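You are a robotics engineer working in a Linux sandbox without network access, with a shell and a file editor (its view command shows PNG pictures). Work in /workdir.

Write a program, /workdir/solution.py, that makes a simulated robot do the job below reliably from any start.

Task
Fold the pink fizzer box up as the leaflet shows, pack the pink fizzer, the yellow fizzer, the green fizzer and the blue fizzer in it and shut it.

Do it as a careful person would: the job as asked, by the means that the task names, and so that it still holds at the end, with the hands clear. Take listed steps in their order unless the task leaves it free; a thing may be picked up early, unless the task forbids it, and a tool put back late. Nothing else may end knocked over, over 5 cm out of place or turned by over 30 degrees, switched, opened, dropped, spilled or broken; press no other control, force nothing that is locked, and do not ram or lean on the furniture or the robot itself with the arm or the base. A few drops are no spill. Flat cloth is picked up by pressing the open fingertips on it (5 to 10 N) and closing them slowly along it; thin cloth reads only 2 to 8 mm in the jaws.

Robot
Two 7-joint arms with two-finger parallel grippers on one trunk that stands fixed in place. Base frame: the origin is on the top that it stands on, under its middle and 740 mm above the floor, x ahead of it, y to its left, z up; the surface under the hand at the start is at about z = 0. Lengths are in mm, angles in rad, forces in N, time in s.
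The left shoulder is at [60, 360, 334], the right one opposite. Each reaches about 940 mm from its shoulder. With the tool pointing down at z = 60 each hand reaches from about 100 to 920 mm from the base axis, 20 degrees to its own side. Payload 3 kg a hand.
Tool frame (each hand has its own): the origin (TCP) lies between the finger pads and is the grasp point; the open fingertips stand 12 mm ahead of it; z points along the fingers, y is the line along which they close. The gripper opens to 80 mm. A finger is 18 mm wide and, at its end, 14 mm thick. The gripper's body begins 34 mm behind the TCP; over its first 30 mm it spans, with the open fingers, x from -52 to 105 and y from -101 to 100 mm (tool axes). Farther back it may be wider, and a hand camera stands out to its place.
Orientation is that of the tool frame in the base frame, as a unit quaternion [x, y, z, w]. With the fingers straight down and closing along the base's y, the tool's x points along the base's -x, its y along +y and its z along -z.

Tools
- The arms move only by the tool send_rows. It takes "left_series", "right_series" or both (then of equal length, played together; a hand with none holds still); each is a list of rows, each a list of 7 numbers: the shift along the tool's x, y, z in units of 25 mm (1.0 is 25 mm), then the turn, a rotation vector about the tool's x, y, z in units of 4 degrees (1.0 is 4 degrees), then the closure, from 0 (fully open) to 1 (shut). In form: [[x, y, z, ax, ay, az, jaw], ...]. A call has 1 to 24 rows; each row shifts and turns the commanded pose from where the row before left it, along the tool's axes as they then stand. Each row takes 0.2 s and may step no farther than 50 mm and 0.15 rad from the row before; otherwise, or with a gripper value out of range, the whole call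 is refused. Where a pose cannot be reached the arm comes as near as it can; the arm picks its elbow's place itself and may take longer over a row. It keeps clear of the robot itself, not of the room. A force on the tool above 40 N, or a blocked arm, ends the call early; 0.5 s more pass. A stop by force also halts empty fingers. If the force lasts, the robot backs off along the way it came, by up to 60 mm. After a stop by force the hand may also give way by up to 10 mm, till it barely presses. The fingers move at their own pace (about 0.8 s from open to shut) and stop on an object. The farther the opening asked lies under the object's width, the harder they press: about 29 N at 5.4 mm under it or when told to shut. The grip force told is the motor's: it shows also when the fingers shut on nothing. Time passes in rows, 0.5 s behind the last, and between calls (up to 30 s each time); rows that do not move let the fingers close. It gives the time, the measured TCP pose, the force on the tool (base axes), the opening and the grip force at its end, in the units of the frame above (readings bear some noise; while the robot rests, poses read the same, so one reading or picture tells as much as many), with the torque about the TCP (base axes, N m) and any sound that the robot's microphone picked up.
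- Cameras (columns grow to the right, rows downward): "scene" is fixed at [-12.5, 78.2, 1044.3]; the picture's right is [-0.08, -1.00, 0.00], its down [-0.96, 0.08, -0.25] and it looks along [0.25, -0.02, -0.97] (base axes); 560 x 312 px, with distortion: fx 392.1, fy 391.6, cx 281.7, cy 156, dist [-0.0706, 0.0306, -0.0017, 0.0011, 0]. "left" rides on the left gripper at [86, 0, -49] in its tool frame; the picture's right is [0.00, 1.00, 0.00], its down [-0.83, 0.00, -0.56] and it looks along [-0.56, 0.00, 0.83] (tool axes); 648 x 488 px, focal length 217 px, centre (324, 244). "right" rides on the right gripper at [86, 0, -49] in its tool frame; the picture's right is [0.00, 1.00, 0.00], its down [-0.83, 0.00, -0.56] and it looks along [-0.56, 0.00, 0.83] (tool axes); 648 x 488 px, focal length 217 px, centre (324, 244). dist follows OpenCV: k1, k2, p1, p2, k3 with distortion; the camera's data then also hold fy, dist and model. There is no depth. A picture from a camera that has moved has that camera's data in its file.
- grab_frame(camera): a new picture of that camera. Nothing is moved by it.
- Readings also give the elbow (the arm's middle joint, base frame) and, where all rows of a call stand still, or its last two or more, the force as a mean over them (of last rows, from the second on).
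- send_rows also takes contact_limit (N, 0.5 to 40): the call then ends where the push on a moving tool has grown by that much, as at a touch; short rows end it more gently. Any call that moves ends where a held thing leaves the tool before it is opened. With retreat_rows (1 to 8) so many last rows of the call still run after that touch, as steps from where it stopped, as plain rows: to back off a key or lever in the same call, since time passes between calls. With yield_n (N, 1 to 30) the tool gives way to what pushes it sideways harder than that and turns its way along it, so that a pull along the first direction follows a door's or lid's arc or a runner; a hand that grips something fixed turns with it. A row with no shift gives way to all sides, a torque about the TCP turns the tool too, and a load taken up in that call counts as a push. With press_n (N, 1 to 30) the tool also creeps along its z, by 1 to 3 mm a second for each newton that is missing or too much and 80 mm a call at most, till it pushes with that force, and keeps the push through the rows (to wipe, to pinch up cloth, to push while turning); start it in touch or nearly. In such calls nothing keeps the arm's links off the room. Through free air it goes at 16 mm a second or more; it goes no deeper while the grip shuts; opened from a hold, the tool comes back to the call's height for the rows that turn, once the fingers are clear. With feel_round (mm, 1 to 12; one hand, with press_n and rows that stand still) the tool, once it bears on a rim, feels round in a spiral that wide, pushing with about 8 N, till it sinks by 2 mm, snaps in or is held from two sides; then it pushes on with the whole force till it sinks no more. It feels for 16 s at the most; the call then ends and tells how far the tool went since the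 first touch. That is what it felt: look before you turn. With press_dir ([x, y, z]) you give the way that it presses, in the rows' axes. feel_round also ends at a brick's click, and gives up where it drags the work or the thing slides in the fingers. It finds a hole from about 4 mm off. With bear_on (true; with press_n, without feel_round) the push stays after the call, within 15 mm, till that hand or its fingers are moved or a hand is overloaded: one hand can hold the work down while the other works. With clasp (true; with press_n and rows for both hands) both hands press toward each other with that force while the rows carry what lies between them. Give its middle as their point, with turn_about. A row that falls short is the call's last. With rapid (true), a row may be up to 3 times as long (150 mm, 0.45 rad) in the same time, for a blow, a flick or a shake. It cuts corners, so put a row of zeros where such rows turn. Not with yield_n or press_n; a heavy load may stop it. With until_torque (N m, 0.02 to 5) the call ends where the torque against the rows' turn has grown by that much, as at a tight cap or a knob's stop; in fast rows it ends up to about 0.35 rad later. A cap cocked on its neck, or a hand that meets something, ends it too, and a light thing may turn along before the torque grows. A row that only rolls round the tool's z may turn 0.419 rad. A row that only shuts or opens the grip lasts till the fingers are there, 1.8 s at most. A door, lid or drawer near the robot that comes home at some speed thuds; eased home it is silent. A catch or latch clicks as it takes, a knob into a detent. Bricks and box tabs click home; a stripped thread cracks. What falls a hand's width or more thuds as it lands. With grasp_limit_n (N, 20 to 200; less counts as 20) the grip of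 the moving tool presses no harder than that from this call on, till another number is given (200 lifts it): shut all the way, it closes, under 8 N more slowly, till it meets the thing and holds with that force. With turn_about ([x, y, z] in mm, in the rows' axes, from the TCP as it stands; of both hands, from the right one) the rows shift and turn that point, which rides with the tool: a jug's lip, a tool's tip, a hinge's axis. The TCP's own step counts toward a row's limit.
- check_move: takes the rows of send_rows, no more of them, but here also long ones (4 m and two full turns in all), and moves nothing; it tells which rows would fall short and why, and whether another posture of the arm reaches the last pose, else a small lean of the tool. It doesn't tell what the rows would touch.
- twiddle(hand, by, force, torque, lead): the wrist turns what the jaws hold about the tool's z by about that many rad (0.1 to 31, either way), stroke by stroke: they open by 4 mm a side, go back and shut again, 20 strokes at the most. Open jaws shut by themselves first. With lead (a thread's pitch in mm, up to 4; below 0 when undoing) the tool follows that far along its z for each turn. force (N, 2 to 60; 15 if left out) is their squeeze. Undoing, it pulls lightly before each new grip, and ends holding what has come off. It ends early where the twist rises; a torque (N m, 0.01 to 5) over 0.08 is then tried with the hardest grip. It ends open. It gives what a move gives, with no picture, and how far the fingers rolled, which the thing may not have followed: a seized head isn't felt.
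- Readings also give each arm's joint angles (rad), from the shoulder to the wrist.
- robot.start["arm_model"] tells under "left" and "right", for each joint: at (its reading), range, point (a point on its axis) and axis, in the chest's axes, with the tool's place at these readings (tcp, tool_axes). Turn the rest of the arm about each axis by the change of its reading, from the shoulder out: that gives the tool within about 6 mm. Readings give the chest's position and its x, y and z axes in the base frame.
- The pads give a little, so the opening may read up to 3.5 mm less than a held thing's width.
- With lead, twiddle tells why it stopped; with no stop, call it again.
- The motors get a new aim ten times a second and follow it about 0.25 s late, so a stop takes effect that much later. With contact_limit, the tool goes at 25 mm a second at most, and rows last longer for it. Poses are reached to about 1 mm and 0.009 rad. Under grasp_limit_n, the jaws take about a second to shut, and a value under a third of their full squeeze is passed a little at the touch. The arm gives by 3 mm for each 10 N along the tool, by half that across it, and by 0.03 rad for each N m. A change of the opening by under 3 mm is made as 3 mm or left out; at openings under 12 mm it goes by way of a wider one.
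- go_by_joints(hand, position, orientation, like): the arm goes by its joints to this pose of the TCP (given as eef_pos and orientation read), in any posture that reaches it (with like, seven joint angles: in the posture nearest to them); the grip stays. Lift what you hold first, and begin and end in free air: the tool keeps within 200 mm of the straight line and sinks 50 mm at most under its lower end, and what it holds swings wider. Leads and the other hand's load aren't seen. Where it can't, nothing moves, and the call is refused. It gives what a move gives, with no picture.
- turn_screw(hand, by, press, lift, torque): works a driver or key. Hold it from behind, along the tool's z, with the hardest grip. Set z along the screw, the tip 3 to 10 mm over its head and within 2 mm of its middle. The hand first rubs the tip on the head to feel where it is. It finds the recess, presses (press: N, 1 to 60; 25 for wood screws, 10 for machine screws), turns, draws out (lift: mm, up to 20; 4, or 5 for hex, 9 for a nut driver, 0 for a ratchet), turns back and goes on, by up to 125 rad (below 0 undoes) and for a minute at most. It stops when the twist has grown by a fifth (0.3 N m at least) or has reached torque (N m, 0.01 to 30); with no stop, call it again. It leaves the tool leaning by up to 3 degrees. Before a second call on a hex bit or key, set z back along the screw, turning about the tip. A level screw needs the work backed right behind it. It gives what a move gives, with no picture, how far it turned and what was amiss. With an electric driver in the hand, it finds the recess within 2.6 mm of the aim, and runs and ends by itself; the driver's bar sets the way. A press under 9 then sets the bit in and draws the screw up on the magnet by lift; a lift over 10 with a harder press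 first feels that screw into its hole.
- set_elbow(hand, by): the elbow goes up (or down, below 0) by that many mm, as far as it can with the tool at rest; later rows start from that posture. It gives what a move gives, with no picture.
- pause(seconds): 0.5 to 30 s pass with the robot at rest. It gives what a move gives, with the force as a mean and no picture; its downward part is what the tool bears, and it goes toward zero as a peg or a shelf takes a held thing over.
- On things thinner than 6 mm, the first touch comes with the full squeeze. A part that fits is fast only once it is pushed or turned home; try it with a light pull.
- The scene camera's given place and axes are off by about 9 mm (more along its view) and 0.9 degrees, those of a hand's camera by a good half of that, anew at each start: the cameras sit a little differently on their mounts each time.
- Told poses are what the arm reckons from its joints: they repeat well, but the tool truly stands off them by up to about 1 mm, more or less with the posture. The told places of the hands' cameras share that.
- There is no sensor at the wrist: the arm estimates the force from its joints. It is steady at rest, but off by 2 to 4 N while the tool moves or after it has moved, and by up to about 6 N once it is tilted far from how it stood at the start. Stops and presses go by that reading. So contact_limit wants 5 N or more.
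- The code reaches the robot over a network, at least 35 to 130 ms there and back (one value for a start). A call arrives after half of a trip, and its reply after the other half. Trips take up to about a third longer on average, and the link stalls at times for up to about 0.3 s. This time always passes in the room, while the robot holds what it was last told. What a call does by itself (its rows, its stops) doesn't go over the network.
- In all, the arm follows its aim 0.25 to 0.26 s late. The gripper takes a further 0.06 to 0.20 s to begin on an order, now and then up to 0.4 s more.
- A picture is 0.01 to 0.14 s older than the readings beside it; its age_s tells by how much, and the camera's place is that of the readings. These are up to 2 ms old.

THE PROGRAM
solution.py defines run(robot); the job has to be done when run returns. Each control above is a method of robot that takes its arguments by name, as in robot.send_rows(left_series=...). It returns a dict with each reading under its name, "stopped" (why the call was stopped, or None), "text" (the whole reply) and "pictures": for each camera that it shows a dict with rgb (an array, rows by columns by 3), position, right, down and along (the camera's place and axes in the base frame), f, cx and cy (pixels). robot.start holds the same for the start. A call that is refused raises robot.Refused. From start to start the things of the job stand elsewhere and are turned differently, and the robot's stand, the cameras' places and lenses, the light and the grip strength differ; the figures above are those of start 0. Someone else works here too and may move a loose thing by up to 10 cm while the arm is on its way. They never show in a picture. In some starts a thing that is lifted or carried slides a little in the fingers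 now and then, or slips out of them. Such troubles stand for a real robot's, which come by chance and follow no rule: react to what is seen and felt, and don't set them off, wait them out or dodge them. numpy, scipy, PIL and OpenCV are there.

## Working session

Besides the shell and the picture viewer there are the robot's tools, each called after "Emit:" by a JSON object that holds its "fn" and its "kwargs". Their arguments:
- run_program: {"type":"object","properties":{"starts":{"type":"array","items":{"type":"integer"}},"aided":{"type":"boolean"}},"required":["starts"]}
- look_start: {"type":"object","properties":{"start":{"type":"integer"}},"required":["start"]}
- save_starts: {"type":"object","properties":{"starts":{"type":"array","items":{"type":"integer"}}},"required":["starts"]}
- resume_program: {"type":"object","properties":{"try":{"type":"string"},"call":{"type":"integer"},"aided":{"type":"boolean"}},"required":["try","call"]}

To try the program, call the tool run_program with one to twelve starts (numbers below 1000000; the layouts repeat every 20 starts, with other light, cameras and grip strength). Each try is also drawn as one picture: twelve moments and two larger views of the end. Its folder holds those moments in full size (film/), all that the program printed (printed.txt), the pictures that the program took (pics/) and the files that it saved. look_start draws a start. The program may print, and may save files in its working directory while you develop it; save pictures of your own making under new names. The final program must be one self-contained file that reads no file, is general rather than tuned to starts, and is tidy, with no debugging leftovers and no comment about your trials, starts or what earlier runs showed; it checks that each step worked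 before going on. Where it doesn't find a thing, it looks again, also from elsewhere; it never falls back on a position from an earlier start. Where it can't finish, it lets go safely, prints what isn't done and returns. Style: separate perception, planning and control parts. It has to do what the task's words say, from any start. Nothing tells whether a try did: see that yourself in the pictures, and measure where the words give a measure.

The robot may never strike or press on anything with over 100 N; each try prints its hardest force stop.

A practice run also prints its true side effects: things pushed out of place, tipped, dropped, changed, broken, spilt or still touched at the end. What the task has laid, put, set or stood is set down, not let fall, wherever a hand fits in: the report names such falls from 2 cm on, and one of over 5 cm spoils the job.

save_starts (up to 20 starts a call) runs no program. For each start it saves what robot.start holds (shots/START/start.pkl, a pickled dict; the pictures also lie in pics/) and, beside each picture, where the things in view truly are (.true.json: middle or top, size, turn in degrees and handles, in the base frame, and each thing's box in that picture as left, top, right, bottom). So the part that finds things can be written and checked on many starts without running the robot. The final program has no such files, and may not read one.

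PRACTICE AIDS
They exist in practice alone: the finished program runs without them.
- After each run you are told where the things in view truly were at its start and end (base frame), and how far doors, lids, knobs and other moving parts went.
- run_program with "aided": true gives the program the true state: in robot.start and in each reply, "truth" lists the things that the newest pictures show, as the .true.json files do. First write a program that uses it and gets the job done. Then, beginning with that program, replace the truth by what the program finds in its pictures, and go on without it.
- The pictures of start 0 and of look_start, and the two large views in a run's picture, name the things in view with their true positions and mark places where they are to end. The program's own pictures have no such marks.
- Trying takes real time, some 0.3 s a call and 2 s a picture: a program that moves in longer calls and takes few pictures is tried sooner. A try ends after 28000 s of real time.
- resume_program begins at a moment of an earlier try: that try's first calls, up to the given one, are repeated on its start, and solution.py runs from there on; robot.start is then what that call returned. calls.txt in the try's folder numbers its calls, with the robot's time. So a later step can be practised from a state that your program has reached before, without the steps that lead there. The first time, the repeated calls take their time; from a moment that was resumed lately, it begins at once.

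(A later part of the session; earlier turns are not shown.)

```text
truly, parts that move: pink fizzer box left lid wing turns from 90 (shut) to 0 (open) degrees: 0 at the start, 0 to 156.1 on the way, 92.8 at the end; pink fizzer box left back ear turns from 90 (shut) to 0 (open) degrees: 0 at the start, -12.8 to 144 on the way, 89.3 at the end; pink fizzer box left side turns from 90 (shut) to 0 (open) degrees: 0 at the start, -0.1 to 142.2 on the way, 89.4 at the end; pink fizzer box lid turns from 90 (shut) to 0 (open) degrees: 0 at the start, -0.2 to 93.5 on the way, 93.5 at the end; pink fizzer box back wall turns from 90 (shut) to 0 (open) degrees: -0 at the start, -1.8 to 90.6 on the way, 87.1 at the end; pink fizzer box lid flap turns from 90 (shut) to 0 (open) degrees: 0 at the start, -0.1 to 120 on the way, 86 at the end; pink fizzer box left front ear turns from 90 (shut) to 0 (open) degrees: -0 at the start, -12.5 to 144.8 on the way, 89.5 at the end; pink fizzer box right lid wing turns from 90 (shut) to 0 (open) degrees: 0 at the start, -0.1 to 157.7 on the way, 94.1 at the end
While packing the pink fizzer: stopped in row 6 (right hand): the held thing left the tool; the commanded pose is now the measured one
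While packing the pink fizzer: right hand out of reach, approached as far as the arm can: row 8 (row 8: the arm would meet the robot's body; short by 3.0 mm and 0.0 rad)
While packing the green fizzer: stopped in row 7 (right hand): the held thing left the tool; the commanded pose is now the measured one
The box is folded, packed and shut.

start 133: the program ran to its end; ended at 1451 s after 721 calls; force stops 0; side effects: none; picture: runs/119_start133/film.png
truly, at the start (base frame, mm): pink fizzer box middle [327.0, -59.0, 2.0], turned 171.0 degrees; pink fizzer middle [332.0, 333.0, 13.0], turned 94.0 degrees; pink fizzer box inside top [327.0, -61.0, 3.0], turned 171.0 degrees; yellow fizzer middle [327.0, 409.0, 13.0], turned 94.0 degrees; green fizzer middle [256.0, 328.0, 13.0], turned 94.0 degrees; blue fizzer middle [251.0, 404.0, 13.0], turned 94.0 degrees; fizzer box leaflet middle [599.0, 249.0, 133.0], turned -88.0 degrees; pink fizzer box left front ear middle [443.0, 22.0, 2.0], turned to -0.0 degrees (shut 90.0, open 0.0); fizzer tray middle [292.0, 368.0, 6.0], turned 94.0 degrees; pink fizzer box left side middle [429.0, -75.0, 2.0], turned to 0.0 degrees (shut 90.0, open 0.0); pink fizzer box inner wall middle [349.0, 84.0, 2.0], turned to 0.0 degrees (shut 90.0, open 0.0); pink fizzer box wall top middle [345.0, 60.0, 2.0], turned to -0.0 degrees (shut 90.0, open 0.0); pink fizzer box front wall middle [341.0, 35.0, 2.0], turned to -0.0 degrees (shut 90.0, open 0.0); pink fizzer box left back ear middle [414.0, -169.0, 2.0], turned to 0.0 degrees (shut 90.0, open 0.0); pink fizzer box back wall middle [312.0, -154.0, 2.0], turned to -0.0 degrees (shut 90.0, open 0.0); pink fizzer box right front ear middle [240.0, 53.0,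 2.0], turned to -0.0 degrees (shut 90.0, open 0.0)
truly, at the end (base frame, mm): pink fizzer box inside top [312.0, -100.0, 3.0], turned -166.0 degrees; pink fizzer box back wall middle [330.0, -171.0, 23.0], turned to 87.0 degrees (shut 90.0, open 0.0); pink fizzer box lid middle [313.0, -105.0, 45.0], turned to 92.4 degrees (shut 90.0, open 0.0); pink fizzer box left lid wing middle [386.0, -84.0, 29.0], turned to 92.9 degrees (shut 90.0, open 0.0); pink fizzer box wall top middle [294.0, -29.0, 45.0], turned to 87.3 degrees (shut 90.0, open 0.0); pink fizzer box left side middle [391.0, -78.0, 23.0], turned to 89.4 degrees (shut 90.0, open 0.0); pink fizzer box front wall middle [293.0, -26.0, 23.0], turned to 89.3 degrees (shut 90.0, open 0.0); pink fizzer box lid flap middle [296.0, -37.0, 29.0], turned to 86.9 degrees (shut 90.0, open 0.0); pink fizzer box inner wall middle [295.0, -33.0, 24.0], turned to 91.8 degrees (shut 90.0, open 0.0); pink fizzer box right side middle [232.0, -118.0, 23.0], turned to 89.4 degrees (shut 90.0, open 0.0); fizzer box leaflet middle [599.0, 249.0, 133.0], turned -88.0 degrees; purple t-shirt middle [623.0, -366.0, 26.0], its own corners (two of the hem, then the upper outer ends) [[595.0, -382.0, 6.0], [620.0, -389.0, 1.0], [684.0, -458.0, 1.0], [599.0, -271.0, 1.0]], the middle of its top edge [669.0, -355.0, 2.0], 22% lying open; fizzer tray middle [291.0, 368.0, 6.0], turned 94.0 degrees
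truly, parts that move: pink fizzer box left front ear turns from 90 (shut) to 0 (open) degrees: -0 at the start, -11.2 to 145.3 on the way, 89.5 at the end; pink fizzer box left side turns from 90 (shut) to 0 (open) degrees: 0 at the start, 0 to 141.6 on the way, 89.4 at the end; pink fizzer box inner wall turns from 90 (shut) to 0 (open) degrees: 0 at the start, 0 to 111 on the way, 91.8 at the end; pink fizzer box wall top turns from 90 (shut) to 0 (open) degrees: -0 at the start, -0 to 98.4 on the way, 87.3 at the end; pink fizzer box front wall turns from 90 (shut) to 0 (open) degrees: -0 at the start, -0.1 to 91 on the way, 89.3 at the end; pink fizzer box left back ear turns from 90 (shut) to 0 (open) degrees: 0 at the start, -11.6 to 147.5 on the way, 89.3 at the end; pink fizzer box back wall turns from 90 (shut) to 0 (open) degrees: -0 at the start, -1.3 to 90.6 on the way, 87 at the end; pink fizzer box right front ear turns from 90 (shut) to 0 (open) degrees: -0 at the start, -0.1 to 143.2 on the way, 89.6 at the end
While packing the blue fizzer: the blue fizzer is not in the fingers
The box is folded, packed and shut.

start 145: the program ran to its end; ended at 1363 s after 721 calls; force stops 1, the hardest at 40 N; side effects: none; picture: runs/119_start145/film.png
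truly, at the start (base frame, mm): pink fizzer box middle [275.0, -85.0, 2.0], turned -117.0 degrees; pink fizzer middle [184.0, 283.0, 13.0], turned -51.0 degrees; pink fizzer box inside top [277.0, -86.0, 3.0], turned -117.0 degrees; yellow fizzer middle [233.0, 225.0, 13.0], turned -51.0 degrees; green fizzer middle [243.0, 332.0, 13.0], turned -51.0 degrees; blue fizzer middle [291.0, 273.0, 13.0], turned -51.0 degrees; fizzer box leaflet middle [570.0, 179.0, 133.0], turned -92.0 degrees; pink fizzer box left lid wing middle [486.0, -87.0, 2.0], turned to 0.0 degrees (shut 90.0, open 0.0); fizzer tray middle [238.0, 278.0, 6.0], turned -51.0 degrees; pink fizzer box left back ear middle [407.0, -36.0, 2.0], turned to 0.0 degrees (shut 90.0, open 0.0); pink fizzer box lid middle [441.0, -169.0, 2.0], turned to 0.0 degrees (shut 90.0, open 0.0); pink fizzer box lid flap middle [518.0, -208.0, 2.0], turned to 0.0 degrees (shut 90.0, open 0.0); pink fizzer box left side middle [322.0, 7.0, 2.0], turned to 0.0 degrees (shut 90.0, open 0.0); pink fizzer box back wall middle [361.0, -128.0, 2.0], turned to -0.0 degrees (shut 90.0, open 0.0); pink fizzer box right lid wing middle [401.0, -253.0, 2.0], turned to 0.0 degrees (shut 90.0, open 0.0); pink fizzer box left front ear middle [235.0, 51.0, 2.0], turned to -0.0 degrees (shut 90.0, open 0.0)
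truly, at the end (base frame, mm): pink fizzer box inside top [311.0, -91.0, 3.0], turned -162.0 degrees; pink fizzer box back wall middle [334.0, -161.0, 23.0], turned to 88.5 degrees (shut 90.0, open 0.0); pink fizzer box lid middle [313.0, -96.0, 42.0], turned to 94.0 degrees (shut 90.0, open 0.0); pink fizzer box wall top middle [289.0, -22.0, 45.0], turned to 86.0 degrees (shut 90.0, open 0.0); pink fizzer box left lid wing middle [386.0, -69.0, 25.0], turned to 87.5 degrees (shut 90.0, open 0.0); fizzer box leaflet middle [571.0, 179.0, 133.0], turned -92.0 degrees; pink fizzer box left side middle [388.0, -64.0, 23.0], turned to 89.6 degrees (shut 90.0, open 0.0); pink fizzer box front wall middle [288.0, -19.0, 23.0], turned to 89.3 degrees (shut 90.0, open 0.0); pink fizzer box inner wall middle [290.0, -26.0, 24.0], turned to 93.0 degrees (shut 90.0, open 0.0); pink fizzer box right lid wing middle [238.0, -118.0, 25.0], turned to 87.5 degrees (shut 90.0, open 0.0); pink fizzer box right side middle [233.0, -115.0, 23.0], turned to 89.5 degrees (shut 90.0, open 0.0); fizzer tray middle [238.0, 278.0, 6.0], turned -51.0 degrees; purple t-shirt middle [574.0, -420.0, 28.0], its own corners (two of the hem, then the upper outer ends) [[545.0, -433.0, 7.0], [570.0, -440.0, 1.0], [634.0, -508.0, 1.0], [549.0, -322.0, 2.0]], the middle of its top edge [620.0, -405.0, 2.0], 22% lying open
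truly, parts that move: pink fizzer box left lid wing turns from 90 (shut) to 0 (open) degrees: 0 at the start, -0.1 to 145 on the way, 87.5 at the end; pink fizzer box left back ear turns from 90 (shut) to 0 (open) degrees: 0 at the start, -7.9 to 147.6 on the way, 89.4 at the end; pink fizzer box lid turns from 90 (shut) to 0 (open) degrees: 0 at the start, -0.1 to 94 on the way, 94 at the end; pink fizzer box lid flap turns from 90 (shut) to 0 (open) degrees: 0 at the start, 0 to 121 on the way, 85.8 at the end; pink fizzer box left side turns from 90 (shut) to 0 (open) degrees: 0 at the start, -0.1 to 139.9 on the way, 89.6 at the end; pink fizzer box back wall turns from 90 (shut) to 0 (open) degrees: -0 at the start, -1.4 to 90.6 on the way, 88.5 at the end; pink fizzer box right lid wing turns from 90 (shut) to 0 (open) degrees: 0 at the start, 0 to 147.3 on the way, 87.5 at the end; pink fizzer box left front ear turns from 90 (shut) to 0 (open) degrees: -0 at the start, -7.6 to 143.6 on the way, 89.5 at the end
While raising the back wall: stopped in row 3 (left hand): the force on the tool passed its limit at 40 N (the readings are from after the stop); the commanded pose is now the measured one
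The box is folded, packed and shut.

start 142: the program ran to its end; ended at 1326 s after 687 calls; force stops 0; side effects: none; picture: runs/119_start142/film.png
truly, at the start (base frame, mm): pink fizzer box middle [314.0, -41.0, 2.0], turned -126.0 degrees; pink fizzer middle [286.0, 306.0, 13.0], turned 44.0 degrees; pink fizzer box inside top [315.0, -42.0, 3.0], turned -126.0 degrees; yellow fizzer middle [340.0, 359.0, 13.0], turned 44.0 degrees; green fizzer middle [233.0, 361.0, 13.0], turned 44.0 degrees; blue fizzer middle [288.0, 414.0, 13.0], turned 44.0 degrees; fizzer box leaflet middle [592.0, 205.0, 133.0], turned -92.0 degrees; fizzer tray middle [287.0, 360.0, 6.0], turned 44.0 degrees; pink fizzer box left lid wing middle [521.0, -77.0, 2.0], turned to 0.0 degrees (shut 90.0, open 0.0); pink fizzer box left back ear middle [451.0, -14.0, 2.0], turned to 0.0 degrees (shut 90.0, open 0.0); pink fizzer box left side middle [375.0, 42.0, 2.0], turned to 0.0 degrees (shut 90.0, open 0.0); pink fizzer box lid middle [464.0, -151.0, 2.0], turned to 0.0 degrees (shut 90.0, open 0.0); pink fizzer box back wall middle [391.0, -97.0, 2.0], turned to -0.0 degrees (shut 90.0, open 0.0); pink fizzer box lid flap middle [534.0, -202.0, 2.0], turned to 0.0 degrees (shut 90.0, open 0.0); pink fizzer box left front ear middle [296.0, 100.0, 2.0], turned to -0.0 degrees (shut 90.0, open 0.0)
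truly, at the end (base frame, mm): pink fizzer box inside top [303.0, -87.0, 3.0], turned -169.0 degrees; pink fizzer box back wall middle [316.0, -159.0, 23.0], turned to 87.1 degrees (shut 90.0, open 0.0); pink fizzer box wall top middle [289.0, -15.0, 45.0], turned to 88.0 degrees (shut 90.0, open 0.0); pink fizzer box lid middle [304.0, -92.0, 44.0], turned to 93.3 degrees (shut 90.0, open 0.0); pink fizzer box left lid wing middle [378.0, -75.0, 28.0], turned to 91.6 degrees (shut 90.0, open 0.0); pink fizzer box left side middle [383.0, -70.0, 23.0], turned to 89.7 degrees (shut 90.0, open 0.0); pink fizzer box front wall middle [289.0, -12.0, 23.0], turned to 89.3 degrees (shut 90.0, open 0.0); pink fizzer box lid flap middle [291.0, -23.0, 26.0], turned to 86.2 degrees (shut 90.0, open 0.0); pink fizzer box inner wall middle [290.0, -19.0, 24.0], turned to 91.0 degrees (shut 90.0, open 0.0); fizzer box leaflet middle [592.0, 205.0, 133.0], turned -92.0 degrees; pink fizzer box right lid wing middle [229.0, -103.0, 28.0], turned to 95.7 degrees (shut 90.0, open 0.0); pink fizzer box right side middle [222.0, -100.0, 23.0], turned to 89.5 degrees (shut 90.0, open 0.0); fizzer tray middle [286.0, 360.0, 6.0], turned 44.0 degrees; purple t-shirt middle [626.0, -372.0, 31.0], its own corners (two of the hem, then the upper outer ends) [[594.0, -383.0, 9.0], [620.0, -390.0, 1.0], [684.0, -458.0, 1.0], [599.0, -272.0, 2.0]], the middle of its top edge [670.0, -355.0, 2.0], 21% lying open
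truly, parts that move: pink fizzer box left lid wing turns from 90 (shut) to 0 (open) degrees: 0 at the start, 0 to 154.2 on the way, 91.6 at the end; pink fizzer box left back ear turns from 90 (shut) to 0 (open) degrees: 0 at the start, -12.6 to 145.8 on the way, 89.3 at the end; pink fizzer box left side turns from 90 (shut) to 0 (open) degrees: 0 at the start, 0 to 142 on the way, 89.7 at the end; pink fizzer box lid turns from 90 (shut) to 0 (open) degrees: 0 at the start, -0.1 to 93.3 on the way, 93.3 at the end; pink fizzer box back wall turns from 90 (shut) to 0 (open) degrees: -0 at the start, -2.2 to 90.6 on the way, 87.1 at the end; pink fizzer box lid flap turns from 90 (shut) to 0 (open) degrees: 0 at the start, 0 to 118.8 on the way, 86.2 at the end; pink fizzer box left front ear turns from 90 (shut) to 0 (open) degrees: -0 at the start, -12.3 to 145.5 on the way, 89.5 at the end; pink fizzer box right lid wing turns from 90 (shut) to 0 (open) degrees: 0 at the start, 0 to 160.2 on the way, 95.7 at the end
The box is folded, packed and shut.

start 143: the program ran to its end; ended at 1086 s after 555 calls; force stops 0; side effects: none; picture: runs/119_start143/film.png
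truly, at the start (base frame, mm): pink fizzer box middle [323.0, -66.0, 2.0], turned -164.0 degrees; pink fizzer middle [316.0, 192.0, 13.0], turned 63.0 degrees; pink fizzer box inside top [323.0, -68.0, 3.0], turned -164.0 degrees; yellow fizzer middle [350.0, 259.0, 13.0], turned 63.0 degrees; green fizzer middle [248.0, 226.0, 13.0], turned 63.0 degrees; blue fizzer middle [283.0, 294.0, 13.0], turned 63.0 degrees; pink fizzer box left side middle [422.0, -38.0, 2.0], turned to 0.0 degrees (shut 90.0, open 0.0); pink fizzer box left front ear middle [394.0, 56.0, 2.0], turned to -0.0 degrees (shut 90.0, open 0.0); fizzer box leaflet middle [591.0, 219.0, 133.0], turned -86.0 degrees; pink fizzer box left back ear middle [448.0, -129.0, 2.0], turned to 0.0 degrees (shut 90.0, open 0.0); pink fizzer box front wall middle [296.0, 25.0, 2.0], turned to -0.0 degrees (shut 90.0, open 0.0); pink fizzer box wall top middle [289.0, 49.0, 2.0], turned to -0.0 degrees (shut 90.0, open 0.0); pink fizzer box inner wall middle [282.0, 73.0, 2.0], turned to 0.0 degrees (shut 90.0, open 0.0); pink fizzer box back wall middle [349.0, -158.0, 2.0], turned to -0.0 degrees (shut 90.0, open 0.0); pink fizzer box left lid wing middle [465.0, -222.0, 2.0], turned to 0.0 degrees (shut 90.0, open 0.0); fizzer tray middle [299.0, 243.0, 6.0], turned 63.0 degrees
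truly, at the end (base frame, mm): pink fizzer box middle [330.0, -80.0, 2.0], turned -164.0 degrees; pink fizzer box inside top [331.0, -82.0, 3.0], turned -164.0 degrees; pink fizzer box back wall middle [351.0, -152.0, 23.0], turned to 87.1 degrees (shut 90.0, open 0.0); pink fizzer box wall top middle [310.0, -12.0, 45.0], turned to 86.7 degrees (shut 90.0, open 0.0); pink fizzer box lid middle [332.0, -87.0, 44.0], turned to 93.2 degrees (shut 90.0, open 0.0); pink fizzer box front wall middle [309.0, -9.0, 23.0], turned to 89.3 degrees (shut 90.0, open 0.0); pink fizzer box lid flap middle [312.0, -20.0, 27.0], turned to 86.3 degrees (shut 90.0, open 0.0); pink fizzer box left lid wing middle [405.0, -63.0, 28.0], turned to 92.0 degrees (shut 90.0, open 0.0); pink fizzer box inner wall middle [311.0, -16.0, 24.0], turned to 92.3 degrees (shut 90.0, open 0.0); pink fizzer box left side middle [408.0, -57.0, 23.0], turned to 89.6 degrees (shut 90.0, open 0.0); fizzer tray middle [299.0, 243.0, 6.0], turned 63.0 degrees; pink fizzer box right side middle [252.0, -103.0, 23.0], turned to 89.4 degrees (shut 90.0, open 0.0); fizzer box leaflet middle [591.0, 219.0, 133.0], turned -86.0 degrees; purple t-shirt middle [623.0, -366.0, 29.0], its own corners (two of the hem, then the upper outer ends) [[594.0, -382.0, 7.0], [620.0, -389.0, 1.0], [684.0, -458.0, 1.0], [599.0, -272.0, 2.0]], the middle of its top edge [669.0, -355.0, 2.0], 22% lying open
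truly, parts that move: pink fizzer box left side turns from 90 (shut) to 0 (open) degrees: 0 at the start, 0 to 140.2 on the way, 89.6 at the end; pink fizzer box left front ear turns from 90 (shut) to 0 (open) degrees: -0 at the start, -8.3 to 143.7 on the way, 89.5 at the end; pink fizzer box left back ear turns from 90 (shut) to 0 (open) degrees: 0 at the start, -8.7 to 150.1 on the way, 89.3 at the end; pink fizzer box front wall turns from 90 (shut) to 0 (open) degrees: -0 at the start, -0.1 to 91.6 on the way, 89.3 at the end; pink fizzer box wall top turns from 90 (shut) to 0 (open) degrees: -0 at the start, -0 to 97 on the way, 86.7 at the end; pink fizzer box inner wall turns from 90 (shut) to 0 (open) degrees: 0 at the start, 0 to 110.6 on the way, 92.3 at the end; pink fizzer box back wall turns from 90 (shut) to 0 (open) degrees: -0 at the start, -1.7 to 90.6 on the way, 87.1 at the end; pink fizzer box left lid wing turns from 90 (shut) to 0 (open) degrees: 0 at the start, 0 to 154.8 on the way, 92 at the end
The box is folded, packed and shut.

start 147: the program ran to its end; ended at 1199 s after 623 calls; force stops 0; side effects: none; picture: runs/119_start147/film.png
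truly, at the start (base frame, mm): pink fizzer box middle [337.0, -164.0, 2.0], turned 172.0 degrees; pink fizzer middle [327.0, 349.0, 13.0], turned -83.0 degrees; pink fizzer box inside top [336.0, -165.0, 3.0], turned 172.0 degrees; yellow fizzer middle [336.0, 273.0, 13.0], turned -83.0 degrees; green fizzer middle [402.0, 358.0, 13.0], turned -83.0 degrees; blue fizzer middle [411.0, 282.0, 13.0], turned -83.0 degrees; fizzer box leaflet middle [572.0, 154.0, 133.0], turned -90.0 degrees; pink fizzer box left front ear middle [452.0, -81.0, 2.0], turned to -0.0 degrees (shut 90.0, open 0.0); fizzer tray middle [369.0, 315.0, 6.0], turned -83.0 degrees; pink fizzer box left side middle [439.0, -178.0, 2.0], turned to 0.0 degrees (shut 90.0, open 0.0); pink fizzer box wall top middle [353.0, -44.0, 2.0], turned to -0.0 degrees (shut 90.0, open 0.0); pink fizzer box inner wall middle [356.0, -20.0, 2.0], turned to 0.0 degrees (shut 90.0, open 0.0); pink fizzer box front wall middle [350.0, -69.0, 2.0], turned to -0.0 degrees (shut 90.0, open 0.0); pink fizzer box left back ear middle [426.0, -272.0, 2.0], turned to 0.0 degrees (shut 90.0, open 0.0); purple t-shirt middle [576.0, -422.0, 31.0], its own corners (two of the hem, then the upper outer ends) [[544.0, -433.0, 9.0], [570.0, -440.0, 1.0], [634.0, -508.0, 1.0], [549.0, -322.0, 2.0]], the middle of its top edge [620.0, -405.0, 2.0], 21% lying open; pink fizzer box back wall middle [324.0, -259.0, 2.0], turned to -0.0 degrees (shut 90.0, open 0.0)
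truly, at the end (base frame, mm): pink fizzer box inside top [304.0, -85.0, 3.0], turned -167.0 degrees; pink fizzer box back wall middle [320.0, -157.0, 23.0], turned to 87.1 degrees (shut 90.0, open 0.0); pink fizzer box wall top middle [288.0, -14.0, 45.0], turned to 88.4 degrees (shut 90.0, open 0.0); pink fizzer box lid middle [305.0, -90.0, 43.0], turned to 94.2 degrees (shut 90.0, open 0.0); pink fizzer box left lid wing middle [379.0, -71.0, 27.0], turned to 91.7 degrees (shut 90.0, open 0.0); fizzer box leaflet middle [572.0, 154.0, 133.0], turned -90.0 degrees; pink fizzer box front wall middle [287.0, -11.0, 23.0], turned to 89.3 degrees (shut 90.0, open 0.0); pink fizzer box left side middle [383.0, -65.0, 23.0], turned to 89.5 degrees (shut 90.0, open 0.0); pink fizzer box inner wall middle [289.0, -18.0, 24.0], turned to 90.7 degrees (shut 90.0, open 0.0); pink fizzer box lid flap middle [290.0, -22.0, 24.0], turned to 85.3 degrees (shut 90.0, open 0.0); pink fizzer box right lid wing middle [229.0, -105.0, 27.0], turned to 87.9 degrees (shut 90.0, open 0.0); fizzer tray middle [367.0, 310.0, 6.0], turned -83.0 degrees; pink fizzer box right side middle [224.0, -101.0, 23.0], turned to 89.6 degrees (shut 90.0, open 0.0); purple t-shirt middle [574.0, -417.0, 27.0], its own corners (two of the hem, then the upper outer ends) [[545.0, -433.0, 6.0], [570.0, -439.0, 1.0], [634.0, -508.0, 1.0], [549.0, -322.0, 2.0]], the middle of its top edge [620.0, -405.0, 2.0], 22% lying open
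truly, parts that move: pink fizzer box left front ear turns from 90 (shut) to 0 (open) degrees: -0 at the start, -7.5 to 144.9 on the way, 89.5 at the end; pink fizzer box left side turns from 90 (shut) to 0 (open) degrees: 0 at the start, 0 to 139.8 on the way, 89.5 at the end; pink fizzer box wall top turns from 90 (shut) to 0 (open) degrees: -0 at the start, -0 to 98.4 on the way, 88.4 at the end; pink fizzer box inner wall turns from 90 (shut) to 0 (open) degrees: 0 at the start, 0 to 109.4 on the way, 90.7 at the end; pink fizzer box front wall turns from 90 (shut) to 0 (open) degrees: -0 at the start, -0 to 90.8 on the way, 89.3 at the end; pink fizzer box left back ear turns from 90 (shut) to 0 (open) degrees: 0 at the start, -7.8 to 151.4 on the way, 89.3 at the end; pink fizzer box back wall turns from 90 (shut) to 0 (open) degrees: -0 at the start, -1.3 to 90.6 on the way, 87.1 at the end; pink fizzer box left lid wing turns from 90 (shut) to 0 (open) degrees: 0 at the start, 0 to 154.7 on the way, 91.7 at the end
The box is folded, packed and shut.

start 148: the program ran to its end; ended at 1317 s after 684 calls; force stops 0; side effects: none; picture: runs/119_start148/film.png
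truly, at the start (base frame, mm): pink fizzer box middle [352.0, -74.0, 2.0], turned -167.0 degrees; pink fizzer middle [313.0, 299.0, 13.0], turned -116.0 degrees; pink fizzer box inside top [352.0, -75.0, 3.0], turned -167.0 degrees; yellow fizzer middle [280.0, 231.0, 13.0], turned -116.0 degrees; green fizzer middle [381.0, 266.0, 13.0], turned -116.0 degrees; blue fizzer middle [349.0, 198.0, 13.0], turned -116.0 degrees; fizzer box leaflet middle [579.0, 228.0, 133.0], turned -88.0 degrees; pink fizzer box left side middle [453.0, -51.0, 2.0], turned to 0.0 degrees (shut 90.0, open 0.0); pink fizzer box left front ear middle [431.0, 44.0, 2.0], turned to -0.0 degrees (shut 90.0, open 0.0); pink fizzer box left back ear middle [473.0, -144.0, 2.0], turned to 0.0 degrees (shut 90.0, open 0.0); pink fizzer box front wall middle [331.0, 20.0, 2.0], turned to -0.0 degrees (shut 90.0, open 0.0); pink fizzer box wall top middle [326.0, 44.0, 2.0], turned to -0.0 degrees (shut 90.0, open 0.0); pink fizzer box inner wall middle [320.0, 68.0, 2.0], turned to 0.0 degrees (shut 90.0, open 0.0); pink fizzer box left lid wing middle [484.0, -238.0, 2.0], turned to 0.0 degrees (shut 90.0, open 0.0); pink fizzer box back wall middle [373.0, -167.0, 2.0], turned to -0.0 degrees (shut 90.0, open 0.0); fizzer tray middle [331.0, 249.0, 6.0], turned -116.0 degrees
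truly, at the end (base frame, mm): pink fizzer box middle [322.0, -76.0, 2.0], turned -164.0 degrees; pink fizzer box inside top [323.0, -78.0, 3.0], turned -164.0 degrees; pink fizzer box back wall middle [343.0, -149.0, 23.0], turned to 87.2 degrees (shut 90.0, open 0.0); pink fizzer box wall top middle [303.0, -8.0, 45.0], turned to 86.7 degrees (shut 90.0, open 0.0); pink fizzer box lid middle [324.0, -83.0, 43.0], turned to 94.2 degrees (shut 90.0, open 0.0); pink fizzer box front wall middle [302.0, -5.0, 23.0], turned to 89.3 degrees (shut 90.0, open 0.0); pink fizzer box inner wall middle [304.0, -12.0, 24.0], turned to 92.4 degrees (shut 90.0, open 0.0); pink fizzer box lid flap middle [305.0, -16.0, 24.0], turned to 85.4 degrees (shut 90.0, open 0.0); pink fizzer box left lid wing middle [397.0, -60.0, 27.0], turned to 93.8 degrees (shut 90.0, open 0.0); fizzer tray middle [330.0, 248.0, 6.0], turned -116.0 degrees; pink fizzer box left side middle [401.0, -54.0, 23.0], turned to 89.8 degrees (shut 90.0, open 0.0); fizzer box leaflet middle [579.0, 228.0, 133.0], turned -88.0 degrees; pink fizzer box right side middle [244.0, -99.0, 23.0], turned to 89.5 degrees (shut 90.0, open 0.0); purple t-shirt middle [624.0, -368.0, 29.0], its own corners (two of the hem, then the upper outer ends) [[594.0, -383.0, 7.0], [620.0, -389.0, 1.0], [684.0, -458.0, 1.0], [599.0, -272.0, 2.0]], the middle of its top edge [670.0, -355.0, 2.0], 22% lying open
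truly, parts that move: pink fizzer box left side turns from 90 (shut) to 0 (open) degrees: 0 at the start, 0 to 139.4 on the way, 89.8 at the end; pink fizzer box left front ear turns from 90 (shut) to 0 (open) degrees: -0 at the start, -6.7 to 143.8 on the way, 89.5 at the end; pink fizzer box left back ear turns from 90 (shut) to 0 (open) degrees: 0 at the start, -7 to 147.9 on the way, 89.3 at the end; pink fizzer box front wall turns from 90 (shut) to 0 (open) degrees: -0 at the start, -0.1 to 91 on the way, 89.3 at the end; pink fizzer box wall top turns from 90 (shut) to 0 (open) degrees: -0 at the start, -0 to 98.3 on the way, 86.7 at the end; pink fizzer box inner wall turns from 90 (shut) to 0 (open) degrees: 0 at the start, 0 to 110.3 on the way, 92.4 at the end; pink fizzer box left lid wing turns from 90 (shut) to 0 (open) degrees: 0 at the start, 0 to 157 on the way, 93.8 at the end; pink fizzer box back wall turns from 90 (shut) to 0 (open) degrees: -0 at the start, -1.6 to 90.6 on the way, 87.2 at the end
While folding the left lid wing up: left hand out of reach, approached as far as the arm can: row 3 (row 3: the arm would meet the robot's body; short by 13.0 mm and 0.0 rad)
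The box is folded, packed and shut.

start 149: the program ran to its end; ended at 1327 s after 717 calls; force stops 0; side effects: none; picture: runs/119_start149/film.png
truly, at the start (base frame, mm): pink fizzer box middle [286.0, -79.0, 2.0], turned 140.0 degrees; pink fizzer middle [256.0, 281.0, 13.0], turned -2.0 degrees; pink fizzer box inside top [285.0, -80.0, 3.0], turned 140.0 degrees; yellow fizzer middle [332.0, 278.0, 13.0], turned -2.0 degrees; green fizzer middle [259.0, 357.0, 13.0], turned -2.0 degrees; blue fizzer middle [335.0, 354.0, 13.0], turned -2.0 degrees; pink fizzer box left front ear middle [428.0, -70.0, 2.0], turned to -0.0 degrees (shut 90.0, open 0.0); fizzer box leaflet middle [534.0, 269.0, 133.0], turned -84.0 degrees; pink fizzer box inner wall middle [380.0, 33.0, 2.0], turned to 0.0 degrees (shut 90.0, open 0.0); pink fizzer box wall top middle [364.0, 14.0, 2.0], turned to -0.0 degrees (shut 90.0, open 0.0); fizzer tray middle [296.0, 318.0, 6.0], turned -2.0 degrees; pink fizzer box front wall middle [348.0, -5.0, 2.0], turned to -0.0 degrees (shut 90.0, open 0.0); pink fizzer box left side middle [365.0, -145.0, 2.0], turned to 0.0 degrees (shut 90.0, open 0.0); pink fizzer box right front ear middle [271.0, 63.0, 2.0], turned to -0.0 degrees (shut 90.0, open 0.0); purple t-shirt middle [626.0, -372.0, 31.0], its own corners (two of the hem, then the upper outer ends) [[594.0, -383.0, 9.0], [620.0, -390.0, 1.0], [684.0, -458.0, 1.0], [599.0, -272.0, 2.0]], the middle of its top edge [670.0, -355.0, 2.0], 21% lying open; pink fizzer box left back ear middle [304.0, -218.0, 2.0], turned to 0.0 degrees (shut 90.0, open 0.0)
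truly, at the end (base frame, mm): pink fizzer box inside top [307.0, -100.0, 3.0], turned -166.0 degrees; pink fizzer box back wall middle [325.0, -171.0, 23.0], turned to 89.6 degrees (shut 90.0, open 0.0); pink fizzer box lid middle [308.0, -104.0, 41.0], turned to 93.0 degrees (shut 90.0, open 0.0); pink fizzer box left lid wing middle [381.0, -83.0, 25.0], turned to 92.1 degrees (shut 90.0, open 0.0); pink fizzer box wall top middle [289.0, -30.0, 45.0], turned to 87.6 degrees (shut 90.0, open 0.0); pink fizzer box left side middle [386.0, -79.0, 23.0], turned to 89.7 degrees (shut 90.0, open 0.0); fizzer box leaflet middle [534.0, 269.0, 133.0], turned -84.0 degrees; pink fizzer box front wall middle [288.0, -27.0, 23.0], turned to 89.3 degrees (shut 90.0, open 0.0); pink fizzer box inner wall middle [290.0, -34.0, 24.0], turned to 91.7 degrees (shut 90.0, open 0.0); pink fizzer box lid flap middle [291.0, -37.0, 21.0], turned to 86.8 degrees (shut 90.0, open 0.0); pink fizzer box right lid wing middle [232.0, -121.0, 25.0], turned to 87.5 degrees (shut 90.0, open 0.0); pink fizzer box right side middle [227.0, -119.0, 23.0], turned to 89.4 degrees (shut 90.0, open 0.0); fizzer tray middle [298.0, 313.0, 6.0], turned -3.0 degrees; purple t-shirt middle [625.0, -371.0, 30.0], its own corners (two of the hem, then the upper outer ends) [[594.0, -383.0, 8.0], [620.0, -390.0, 1.0], [684.0, -458.0, 1.0], [599.0, -272.0, 2.0]], the middle of its top edge [670.0, -355.0, 2.0], 22% lying open
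truly, parts that move: pink fizzer box left front ear turns from 90 (shut) to 0 (open) degrees: -0 at the start, -8.3 to 142.9 on the way, 89.5 at the end; pink fizzer box inner wall turns from 90 (shut) to 0 (open) degrees: 0 at the start, 0 to 111.8 on the way, 91.7 at the end; pink fizzer box wall top turns from 90 (shut) to 0 (open) degrees: -0 at the start, -0 to 98.3 on the way, 87.6 at the end; pink fizzer box front wall turns from 90 (shut) to 0 (open) degrees: -0 at the start, -0.1 to 90.9 on the way, 89.3 at the end; pink fizzer box left side turns from 90 (shut) to 0 (open) degrees: 0 at the start, 0 to 140.2 on the way, 89.7 at the end; pink fizzer box right front ear turns from 90 (shut) to 0 (open) degrees: -0 at the start, -0.5 to 146.2 on the way, 90.4 at the end; pink fizzer box left back ear turns from 90 (shut) to 0 (open) degrees: 0 at the start, -8.7 to 146.4 on the way, 89.5 at the end; pink fizzer box left lid wing turns from 90 (shut) to 0 (open) degrees: 0 at the start, 0 to 155 on the way, 92.1 at the end
While packing the pink fizzer: the fingers did not get down beside the pink fizzer
The box is folded, packed and shut.

start 152: the program ran to its end; ended at 1296 s after 673 calls; force stops 0; side effects: none; picture: runs/119_start152/film.png
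truly, at the start (base frame, mm): pink fizzer box middle [292.0, -33.0, 2.0], turned 167.0 degrees; pink fizzer middle [373.0, 300.0, 13.0], turned 137.0 degrees; pink fizzer box inside top [291.0, -35.0, 3.0], turned 167.0 degrees; yellow fizzer middle [317.0, 352.0, 13.0], turned 137.0 degrees; green fizzer middle [321.0, 244.0, 13.0], turned 137.0 degrees; blue fizzer middle [265.0, 296.0, 13.0], turned 137.0 degrees; pink fizzer box left front ear middle [414.0, 40.0, 2.0], turned to -0.0 degrees (shut 90.0, open 0.0); fizzer box leaflet middle [560.0, 285.0, 133.0], turned -86.0 degrees; pink fizzer box left side middle [392.0, -56.0, 2.0], turned to 0.0 degrees (shut 90.0, open 0.0); fizzer tray middle [319.0, 298.0, 6.0], turned 137.0 degrees; pink fizzer box left back ear middle [371.0, -148.0, 2.0], turned to 0.0 degrees (shut 90.0, open 0.0); pink fizzer box wall top middle [319.0, 85.0, 2.0], turned to -0.0 degrees (shut 90.0, open 0.0); pink fizzer box front wall middle [313.0, 60.0, 2.0], turned to -0.0 degrees (shut 90.0, open 0.0); pink fizzer box inner wall middle [324.0, 109.0, 2.0], turned to 0.0 degrees (shut 90.0, open 0.0); purple t-shirt middle [576.0, -322.0, 31.0], its own corners (two of the hem, then the upper outer ends) [[544.0, -333.0, 9.0], [570.0, -340.0, 1.0], [634.0, -408.0, 1.0], [549.0, -222.0, 2.0]], the middle of its top edge [620.0, -305.0, 2.0], 21% lying open; pink fizzer box back wall middle [270.0, -126.0, 2.0], turned to -0.0 degrees (shut 90.0, open 0.0)
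truly, at the end (base frame, mm): pink fizzer box middle [318.0, -69.0, 2.0], turned -164.0 degrees; pink fizzer box inside top [319.0, -70.0, 3.0], turned -164.0 degrees; pink fizzer box wall top middle [299.0, 0.0, 45.0], turned to 89.3 degrees (shut 90.0, open 0.0); pink fizzer box back wall middle [339.0, -141.0, 23.0], turned to 87.1 degrees (shut 90.0, open 0.0); pink fizzer box lid middle [320.0, -75.0, 44.0], turned to 93.6 degrees (shut 90.0, open 0.0); pink fizzer box front wall middle [298.0, 3.0, 23.0], turned to 89.3 degrees (shut 90.0, open 0.0); pink fizzer box lid flap middle [301.0, -8.0, 26.0], turned to 85.9 degrees (shut 90.0, open 0.0); pink fizzer box inner wall middle [300.0, -4.0, 23.0], turned to 89.7 degrees (shut 90.0, open 0.0); pink fizzer box left lid wing middle [392.0, -52.0, 27.0], turned to 93.8 degrees (shut 90.0, open 0.0); pink fizzer box left side middle [397.0, -46.0, 23.0], turned to 89.7 degrees (shut 90.0, open 0.0); pink fizzer box right lid wing middle [246.0, -94.0, 27.0], turned to 93.5 degrees (shut 90.0, open 0.0); purple t-shirt middle [575.0, -321.0, 30.0], its own corners (two of the hem, then the upper outer ends) [[544.0, -333.0, 8.0], [570.0, -340.0, 1.0], [634.0, -408.0, 1.0], [549.0, -222.0, 2.0]], the middle of its top edge [620.0, -305.0, 2.0], 22% lying open; fizzer tray middle [318.0, 298.0, 6.0], turned 138.0 degrees; fizzer box leaflet middle [560.0, 285.0, 133.0], turned -86.0 degrees; pink fizzer box right side middle [240.0, -91.0, 23.0], turned to 89.4 degrees (shut 90.0, open 0.0)
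truly, parts that move: pink fizzer box left front ear turns from 90 (shut) to 0 (open) degrees: -0 at the start, -9 to 142.9 on the way, 89.5 at the end; pink fizzer box left side turns from 90 (shut) to 0 (open) degrees: 0 at the start, 0 to 140.5 on the way, 89.7 at the end; pink fizzer box left back ear turns from 90 (shut) to 0 (open) degrees: 0 at the start, -9.3 to 150.3 on the way, 89.3 at the end; pink fizzer box wall top turns from 90 (shut) to 0 (open) degrees: -0 at the start, -0.1 to 98.2 on the way, 89.3 at the end; pink fizzer box front wall turns from 90 (shut) to 0 (open) degrees: -0 at the start, -0 to 91 on the way, 89.3 at the end; pink fizzer box inner wall turns from 90 (shut) to 0 (open) degrees: 0 at the start, 0 to 109.5 on the way, 89.7 at the end; pink fizzer box back wall turns from 90 (shut) to 0 (open) degrees: -0 at the start, -1.3 to 90.6 on the way, 87.1 at the end; pink fizzer box right front ear turns from 90 (shut) to 0 (open) degrees: -0 at the start, -0.1 to 144.6 on the way, 89.5 at the end
The box is folded, packed and shut.

start 154: the program ran to its end; ended at 1361 s after 726 calls; force stops 1, the hardest at 40 N; side effects: none; picture: runs/119_start154/film.png
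truly, at the start (base frame, mm): pink fizzer box middle [400.0, -108.0, 2.0], turned 119.0 degrees; pink fizzer middle [334.0, 297.0, 13.0], turned 165.0 degrees; pink fizzer box inside top [398.0, -108.0, 3.0], turned 119.0 degrees; yellow fizzer middle [261.0, 316.0, 13.0], turned 165.0 degrees; green fizzer middle [315.0, 224.0, 13.0], turned 165.0 degrees; blue fizzer middle [242.0, 243.0, 13.0], turned 165.0 degrees; fizzer box leaflet middle [573.0, 259.0, 133.0], turned -95.0 degrees; pink fizzer box inner wall middle [527.0, -37.0, 2.0], turned to 0.0 degrees (shut 90.0, open 0.0); pink fizzer box wall top middle [505.0, -49.0, 2.0], turned to -0.0 degrees (shut 90.0, open 0.0); pink fizzer box front wall middle [484.0, -61.0, 2.0], turned to -0.0 degrees (shut 90.0, open 0.0); pink fizzer box left front ear middle [535.0, -150.0, 2.0], turned to -0.0 degrees (shut 90.0, open 0.0); pink fizzer box right front ear middle [436.0, 30.0, 2.0], turned to -0.0 degrees (shut 90.0, open 0.0); pink fizzer box left side middle [450.0, -198.0, 2.0], turned to 0.0 degrees (shut 90.0, open 0.0); pink fizzer box right side middle [350.0, -17.0, 2.0], turned to 0.0 degrees (shut 90.0, open 0.0); fizzer tray middle [288.0, 270.0, 6.0], turned 165.0 degrees; purple t-shirt middle [626.0, -372.0, 31.0], its own corners (two of the hem, then the upper outer ends) [[594.0, -383.0, 9.0], [620.0, -390.0, 1.0], [684.0, -458.0, 1.0], [599.0, -272.0, 2.0]], the middle of its top edge [670.0, -355.0, 2.0], 21% lying open
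truly, at the end (base frame, mm): pink fizzer box inside top [300.0, -92.0, 3.0], turned -161.0 degrees; pink fizzer box back wall middle [324.0, -162.0, 23.0], turned to 87.1 degrees (shut 90.0, open 0.0); pink fizzer box lid middle [302.0, -97.0, 44.0], turned to 92.9 degrees (shut 90.0, open 0.0); pink fizzer box wall top middle [277.0, -23.0, 45.0], turned to 86.6 degrees (shut 90.0, open 0.0); pink fizzer box left lid wing middle [374.0, -70.0, 28.0], turned to 90.7 degrees (shut 90.0, open 0.0); pink fizzer box left side middle [377.0, -64.0, 23.0], turned to 89.4 degrees (shut 90.0, open 0.0); pink fizzer box front wall middle [276.0, -20.0, 23.0], turned to 89.3 degrees (shut 90.0, open 0.0); pink fizzer box lid flap middle [279.0, -31.0, 27.0], turned to 86.5 degrees (shut 90.0, open 0.0); pink fizzer box inner wall middle [278.0, -27.0, 24.0], turned to 92.4 degrees (shut 90.0, open 0.0); fizzer tray middle [288.0, 270.0, 6.0], turned 165.0 degrees; fizzer box leaflet middle [573.0, 259.0, 133.0], turned -95.0 degrees; pink fizzer box right side middle [222.0, -117.0, 23.0], turned to 89.4 degrees (shut 90.0, open 0.0); purple t-shirt middle [625.0, -370.0, 30.0], its own corners (two of the hem, then the upper outer ends) [[594.0, -383.0, 8.0], [620.0, -390.0, 1.0], [684.0, -458.0, 1.0], [599.0, -272.0, 2.0]], the middle of its top edge [670.0, -355.0, 2.0], 22% lying open
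truly, parts that move: pink fizzer box inner wall turns from 90 (shut) to 0 (open) degrees: 0 at the start, 0 to 109.9 on the way, 92.4 at the end; pink fizzer box wall top turns from 90 (shut) to 0 (open) degrees: -0 at the start, -0.1 to 98.3 on the way, 86.6 at the end; pink fizzer box front wall turns from 90 (shut) to 0 (open) degrees: -0 at the start, -0 to 90.8 on the way, 89.3 at the end; pink fizzer box left front ear turns from 90 (shut) to 0 (open) degrees: -0 at the start, -1.5 to 145.2 on the way, 89.5 at the end; pink fizzer box right front ear turns from 90 (shut) to 0 (open) degrees: -0 at the start, -8.6 to 144.6 on the way, 89.8 at the end; pink fizzer box left side turns from 90 (shut) to 0 (open) degrees: 0 at the start, -0.1 to 135.5 on the way, 89.4 at the end; pink fizzer box right side turns from 90 (shut) to 0 (open) degrees: 0 at the start, -0.1 to 140.3 on the way, 89.4 at the end; pink fizzer box left back ear turns from 90 (shut) to 0 (open) degrees: 0 at the start, -1.5 to 156.9 on the way, 89.8 at the end
While turning the left back ear in: stopped in row 6 (left hand): the force on the tool passed its limit at 40 N (the readings are from after the stop); the commanded pose is now the measured one
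While folding the left lid wing up: right hand out of reach, approached as far as the arm can: row 1 (row 1: joint 6, 7 at its end (1 is at the shoulder); short by 3.0 mm and 0.087 rad)
While folding the right lid wing up: left hand out of reach, approached as far as the arm can: row 3 (row 3: the arm would meet the robot's body; short by 15.0 mm and 0.0 rad)
The box is folded, packed and shut.
```

```bash
cd /workdir && ls && ls runs | tail -30 && wc -l src/*.py && cat dev/fin && cat dev/tr
```

```text
__pycache__
dev
looks.pkl
pics
runs
shots
shots.pkl
solution.py
src
src_108
src_109
src_114
src_115
start0
w
115_start134
115_start135
115_start136
115_start138
116_start140
116_start141
116_start144
116_start145
116_start146
116_start150
116_start151
116_start153
116_start155
116_start157
116_start158
116_start159
117_start141
118_start141
119_start122
119_start133
119_start141
119_start142
119_start143
119_start145
119_start147
119_start148
119_start149
119_start152
119_start154
119_start85
   361 src/10_geometry.py
   456 src/20_perception.py
   384 src/30_planning.py
   177 src/40_control.py
   688 src/50_steps.py
   203 src/60_job.py
  2269 total
python3 - <<'PY'
import glob,ast,re,collections
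parts=[''.join(l for l in open(p) if '# DEV' not in l).strip('\n') for p in sorted(glob.glob('/workdir/src/[1-6]*.py'))]
s='\n\n\n'.join(parts)+'\n'
open('/workdir/solution.py','w').write(s)
t=ast.parse(s)
L=s.split('\n'); print(len(L),'lines; longest',max(map(len,L)),[i+1 for i,l in enumerate(L) if len(l)>120 or l!=l.rstrip()])
loads=collections.Counter([n.id for n in ast.walk(t) if isinstance(n,ast.Name) and isinstance(n.ctx,ast.Load)]+[n.attr for n in ast.walk(t) if isinstance(n,ast.Attribute) and isinstance(n.ctx,ast.Load)])
defs=set()
for n in ast.walk(t):
    if isinstance(n,(ast.FunctionDef,ast.ClassDef)): defs.add(n.name)
    elif isinstance(n,ast.alias): defs.add((n.asname or n.name).split('.')[0])
    elif isinstance(n,ast.Name) and isinstance(n.ctx,ast.Store): defs.add(n.id)
    elif isinstance(n,ast.Attribute) and isinstance(n.ctx,ast.Store): defs.add(n.attr)
print('unused',[d for d in defs if not loads[d] and not d.startswith('_')])
for f in ast.walk(t):
    if isinstance(f,ast.FunctionDef):
        st={n.id for n in ast.walk(f) if isinstance(n,ast.Name) and isinstance(n.ctx,ast.Store)}|{a.arg for a in f.args.args}
        ld={n.id for n in ast.walk(f) if isinstance(n,ast.Name) and isinstance(n.ctx,ast.Load)}
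        u=st-ld-{'_','self','cls'}
        if u: print(' local',f.lineno,f.name,u)
import builtins
args={a.arg for n in ast.walk(t) if isinstance(n,ast.arguments) for a in n.args+n.kwonlyargs+[x for x in (n.vararg,n.kwarg) if x]}
print('undefined',{n.id for n in ast.walk(t) if isinstance(n,ast.Name) and isinstance(n.ctx,ast.Load)}-defs-args-set(dir(builtins)))
PY
# troubles of the last batch (or of batch $1)
n=${1:-$(ls -d runs/* | tail -1 | cut -c6-8)}; for d in runs/${n}_*; do echo "#### $d"; grep -v -E "^   (gap|slide|stayed)|as much as was asked|heard: click|left the tool; the" $d/log.txt | grep -E "HALT|TROUBLE|!|GIVE|Error|sight|rocked" | cut -c1-130; done
```

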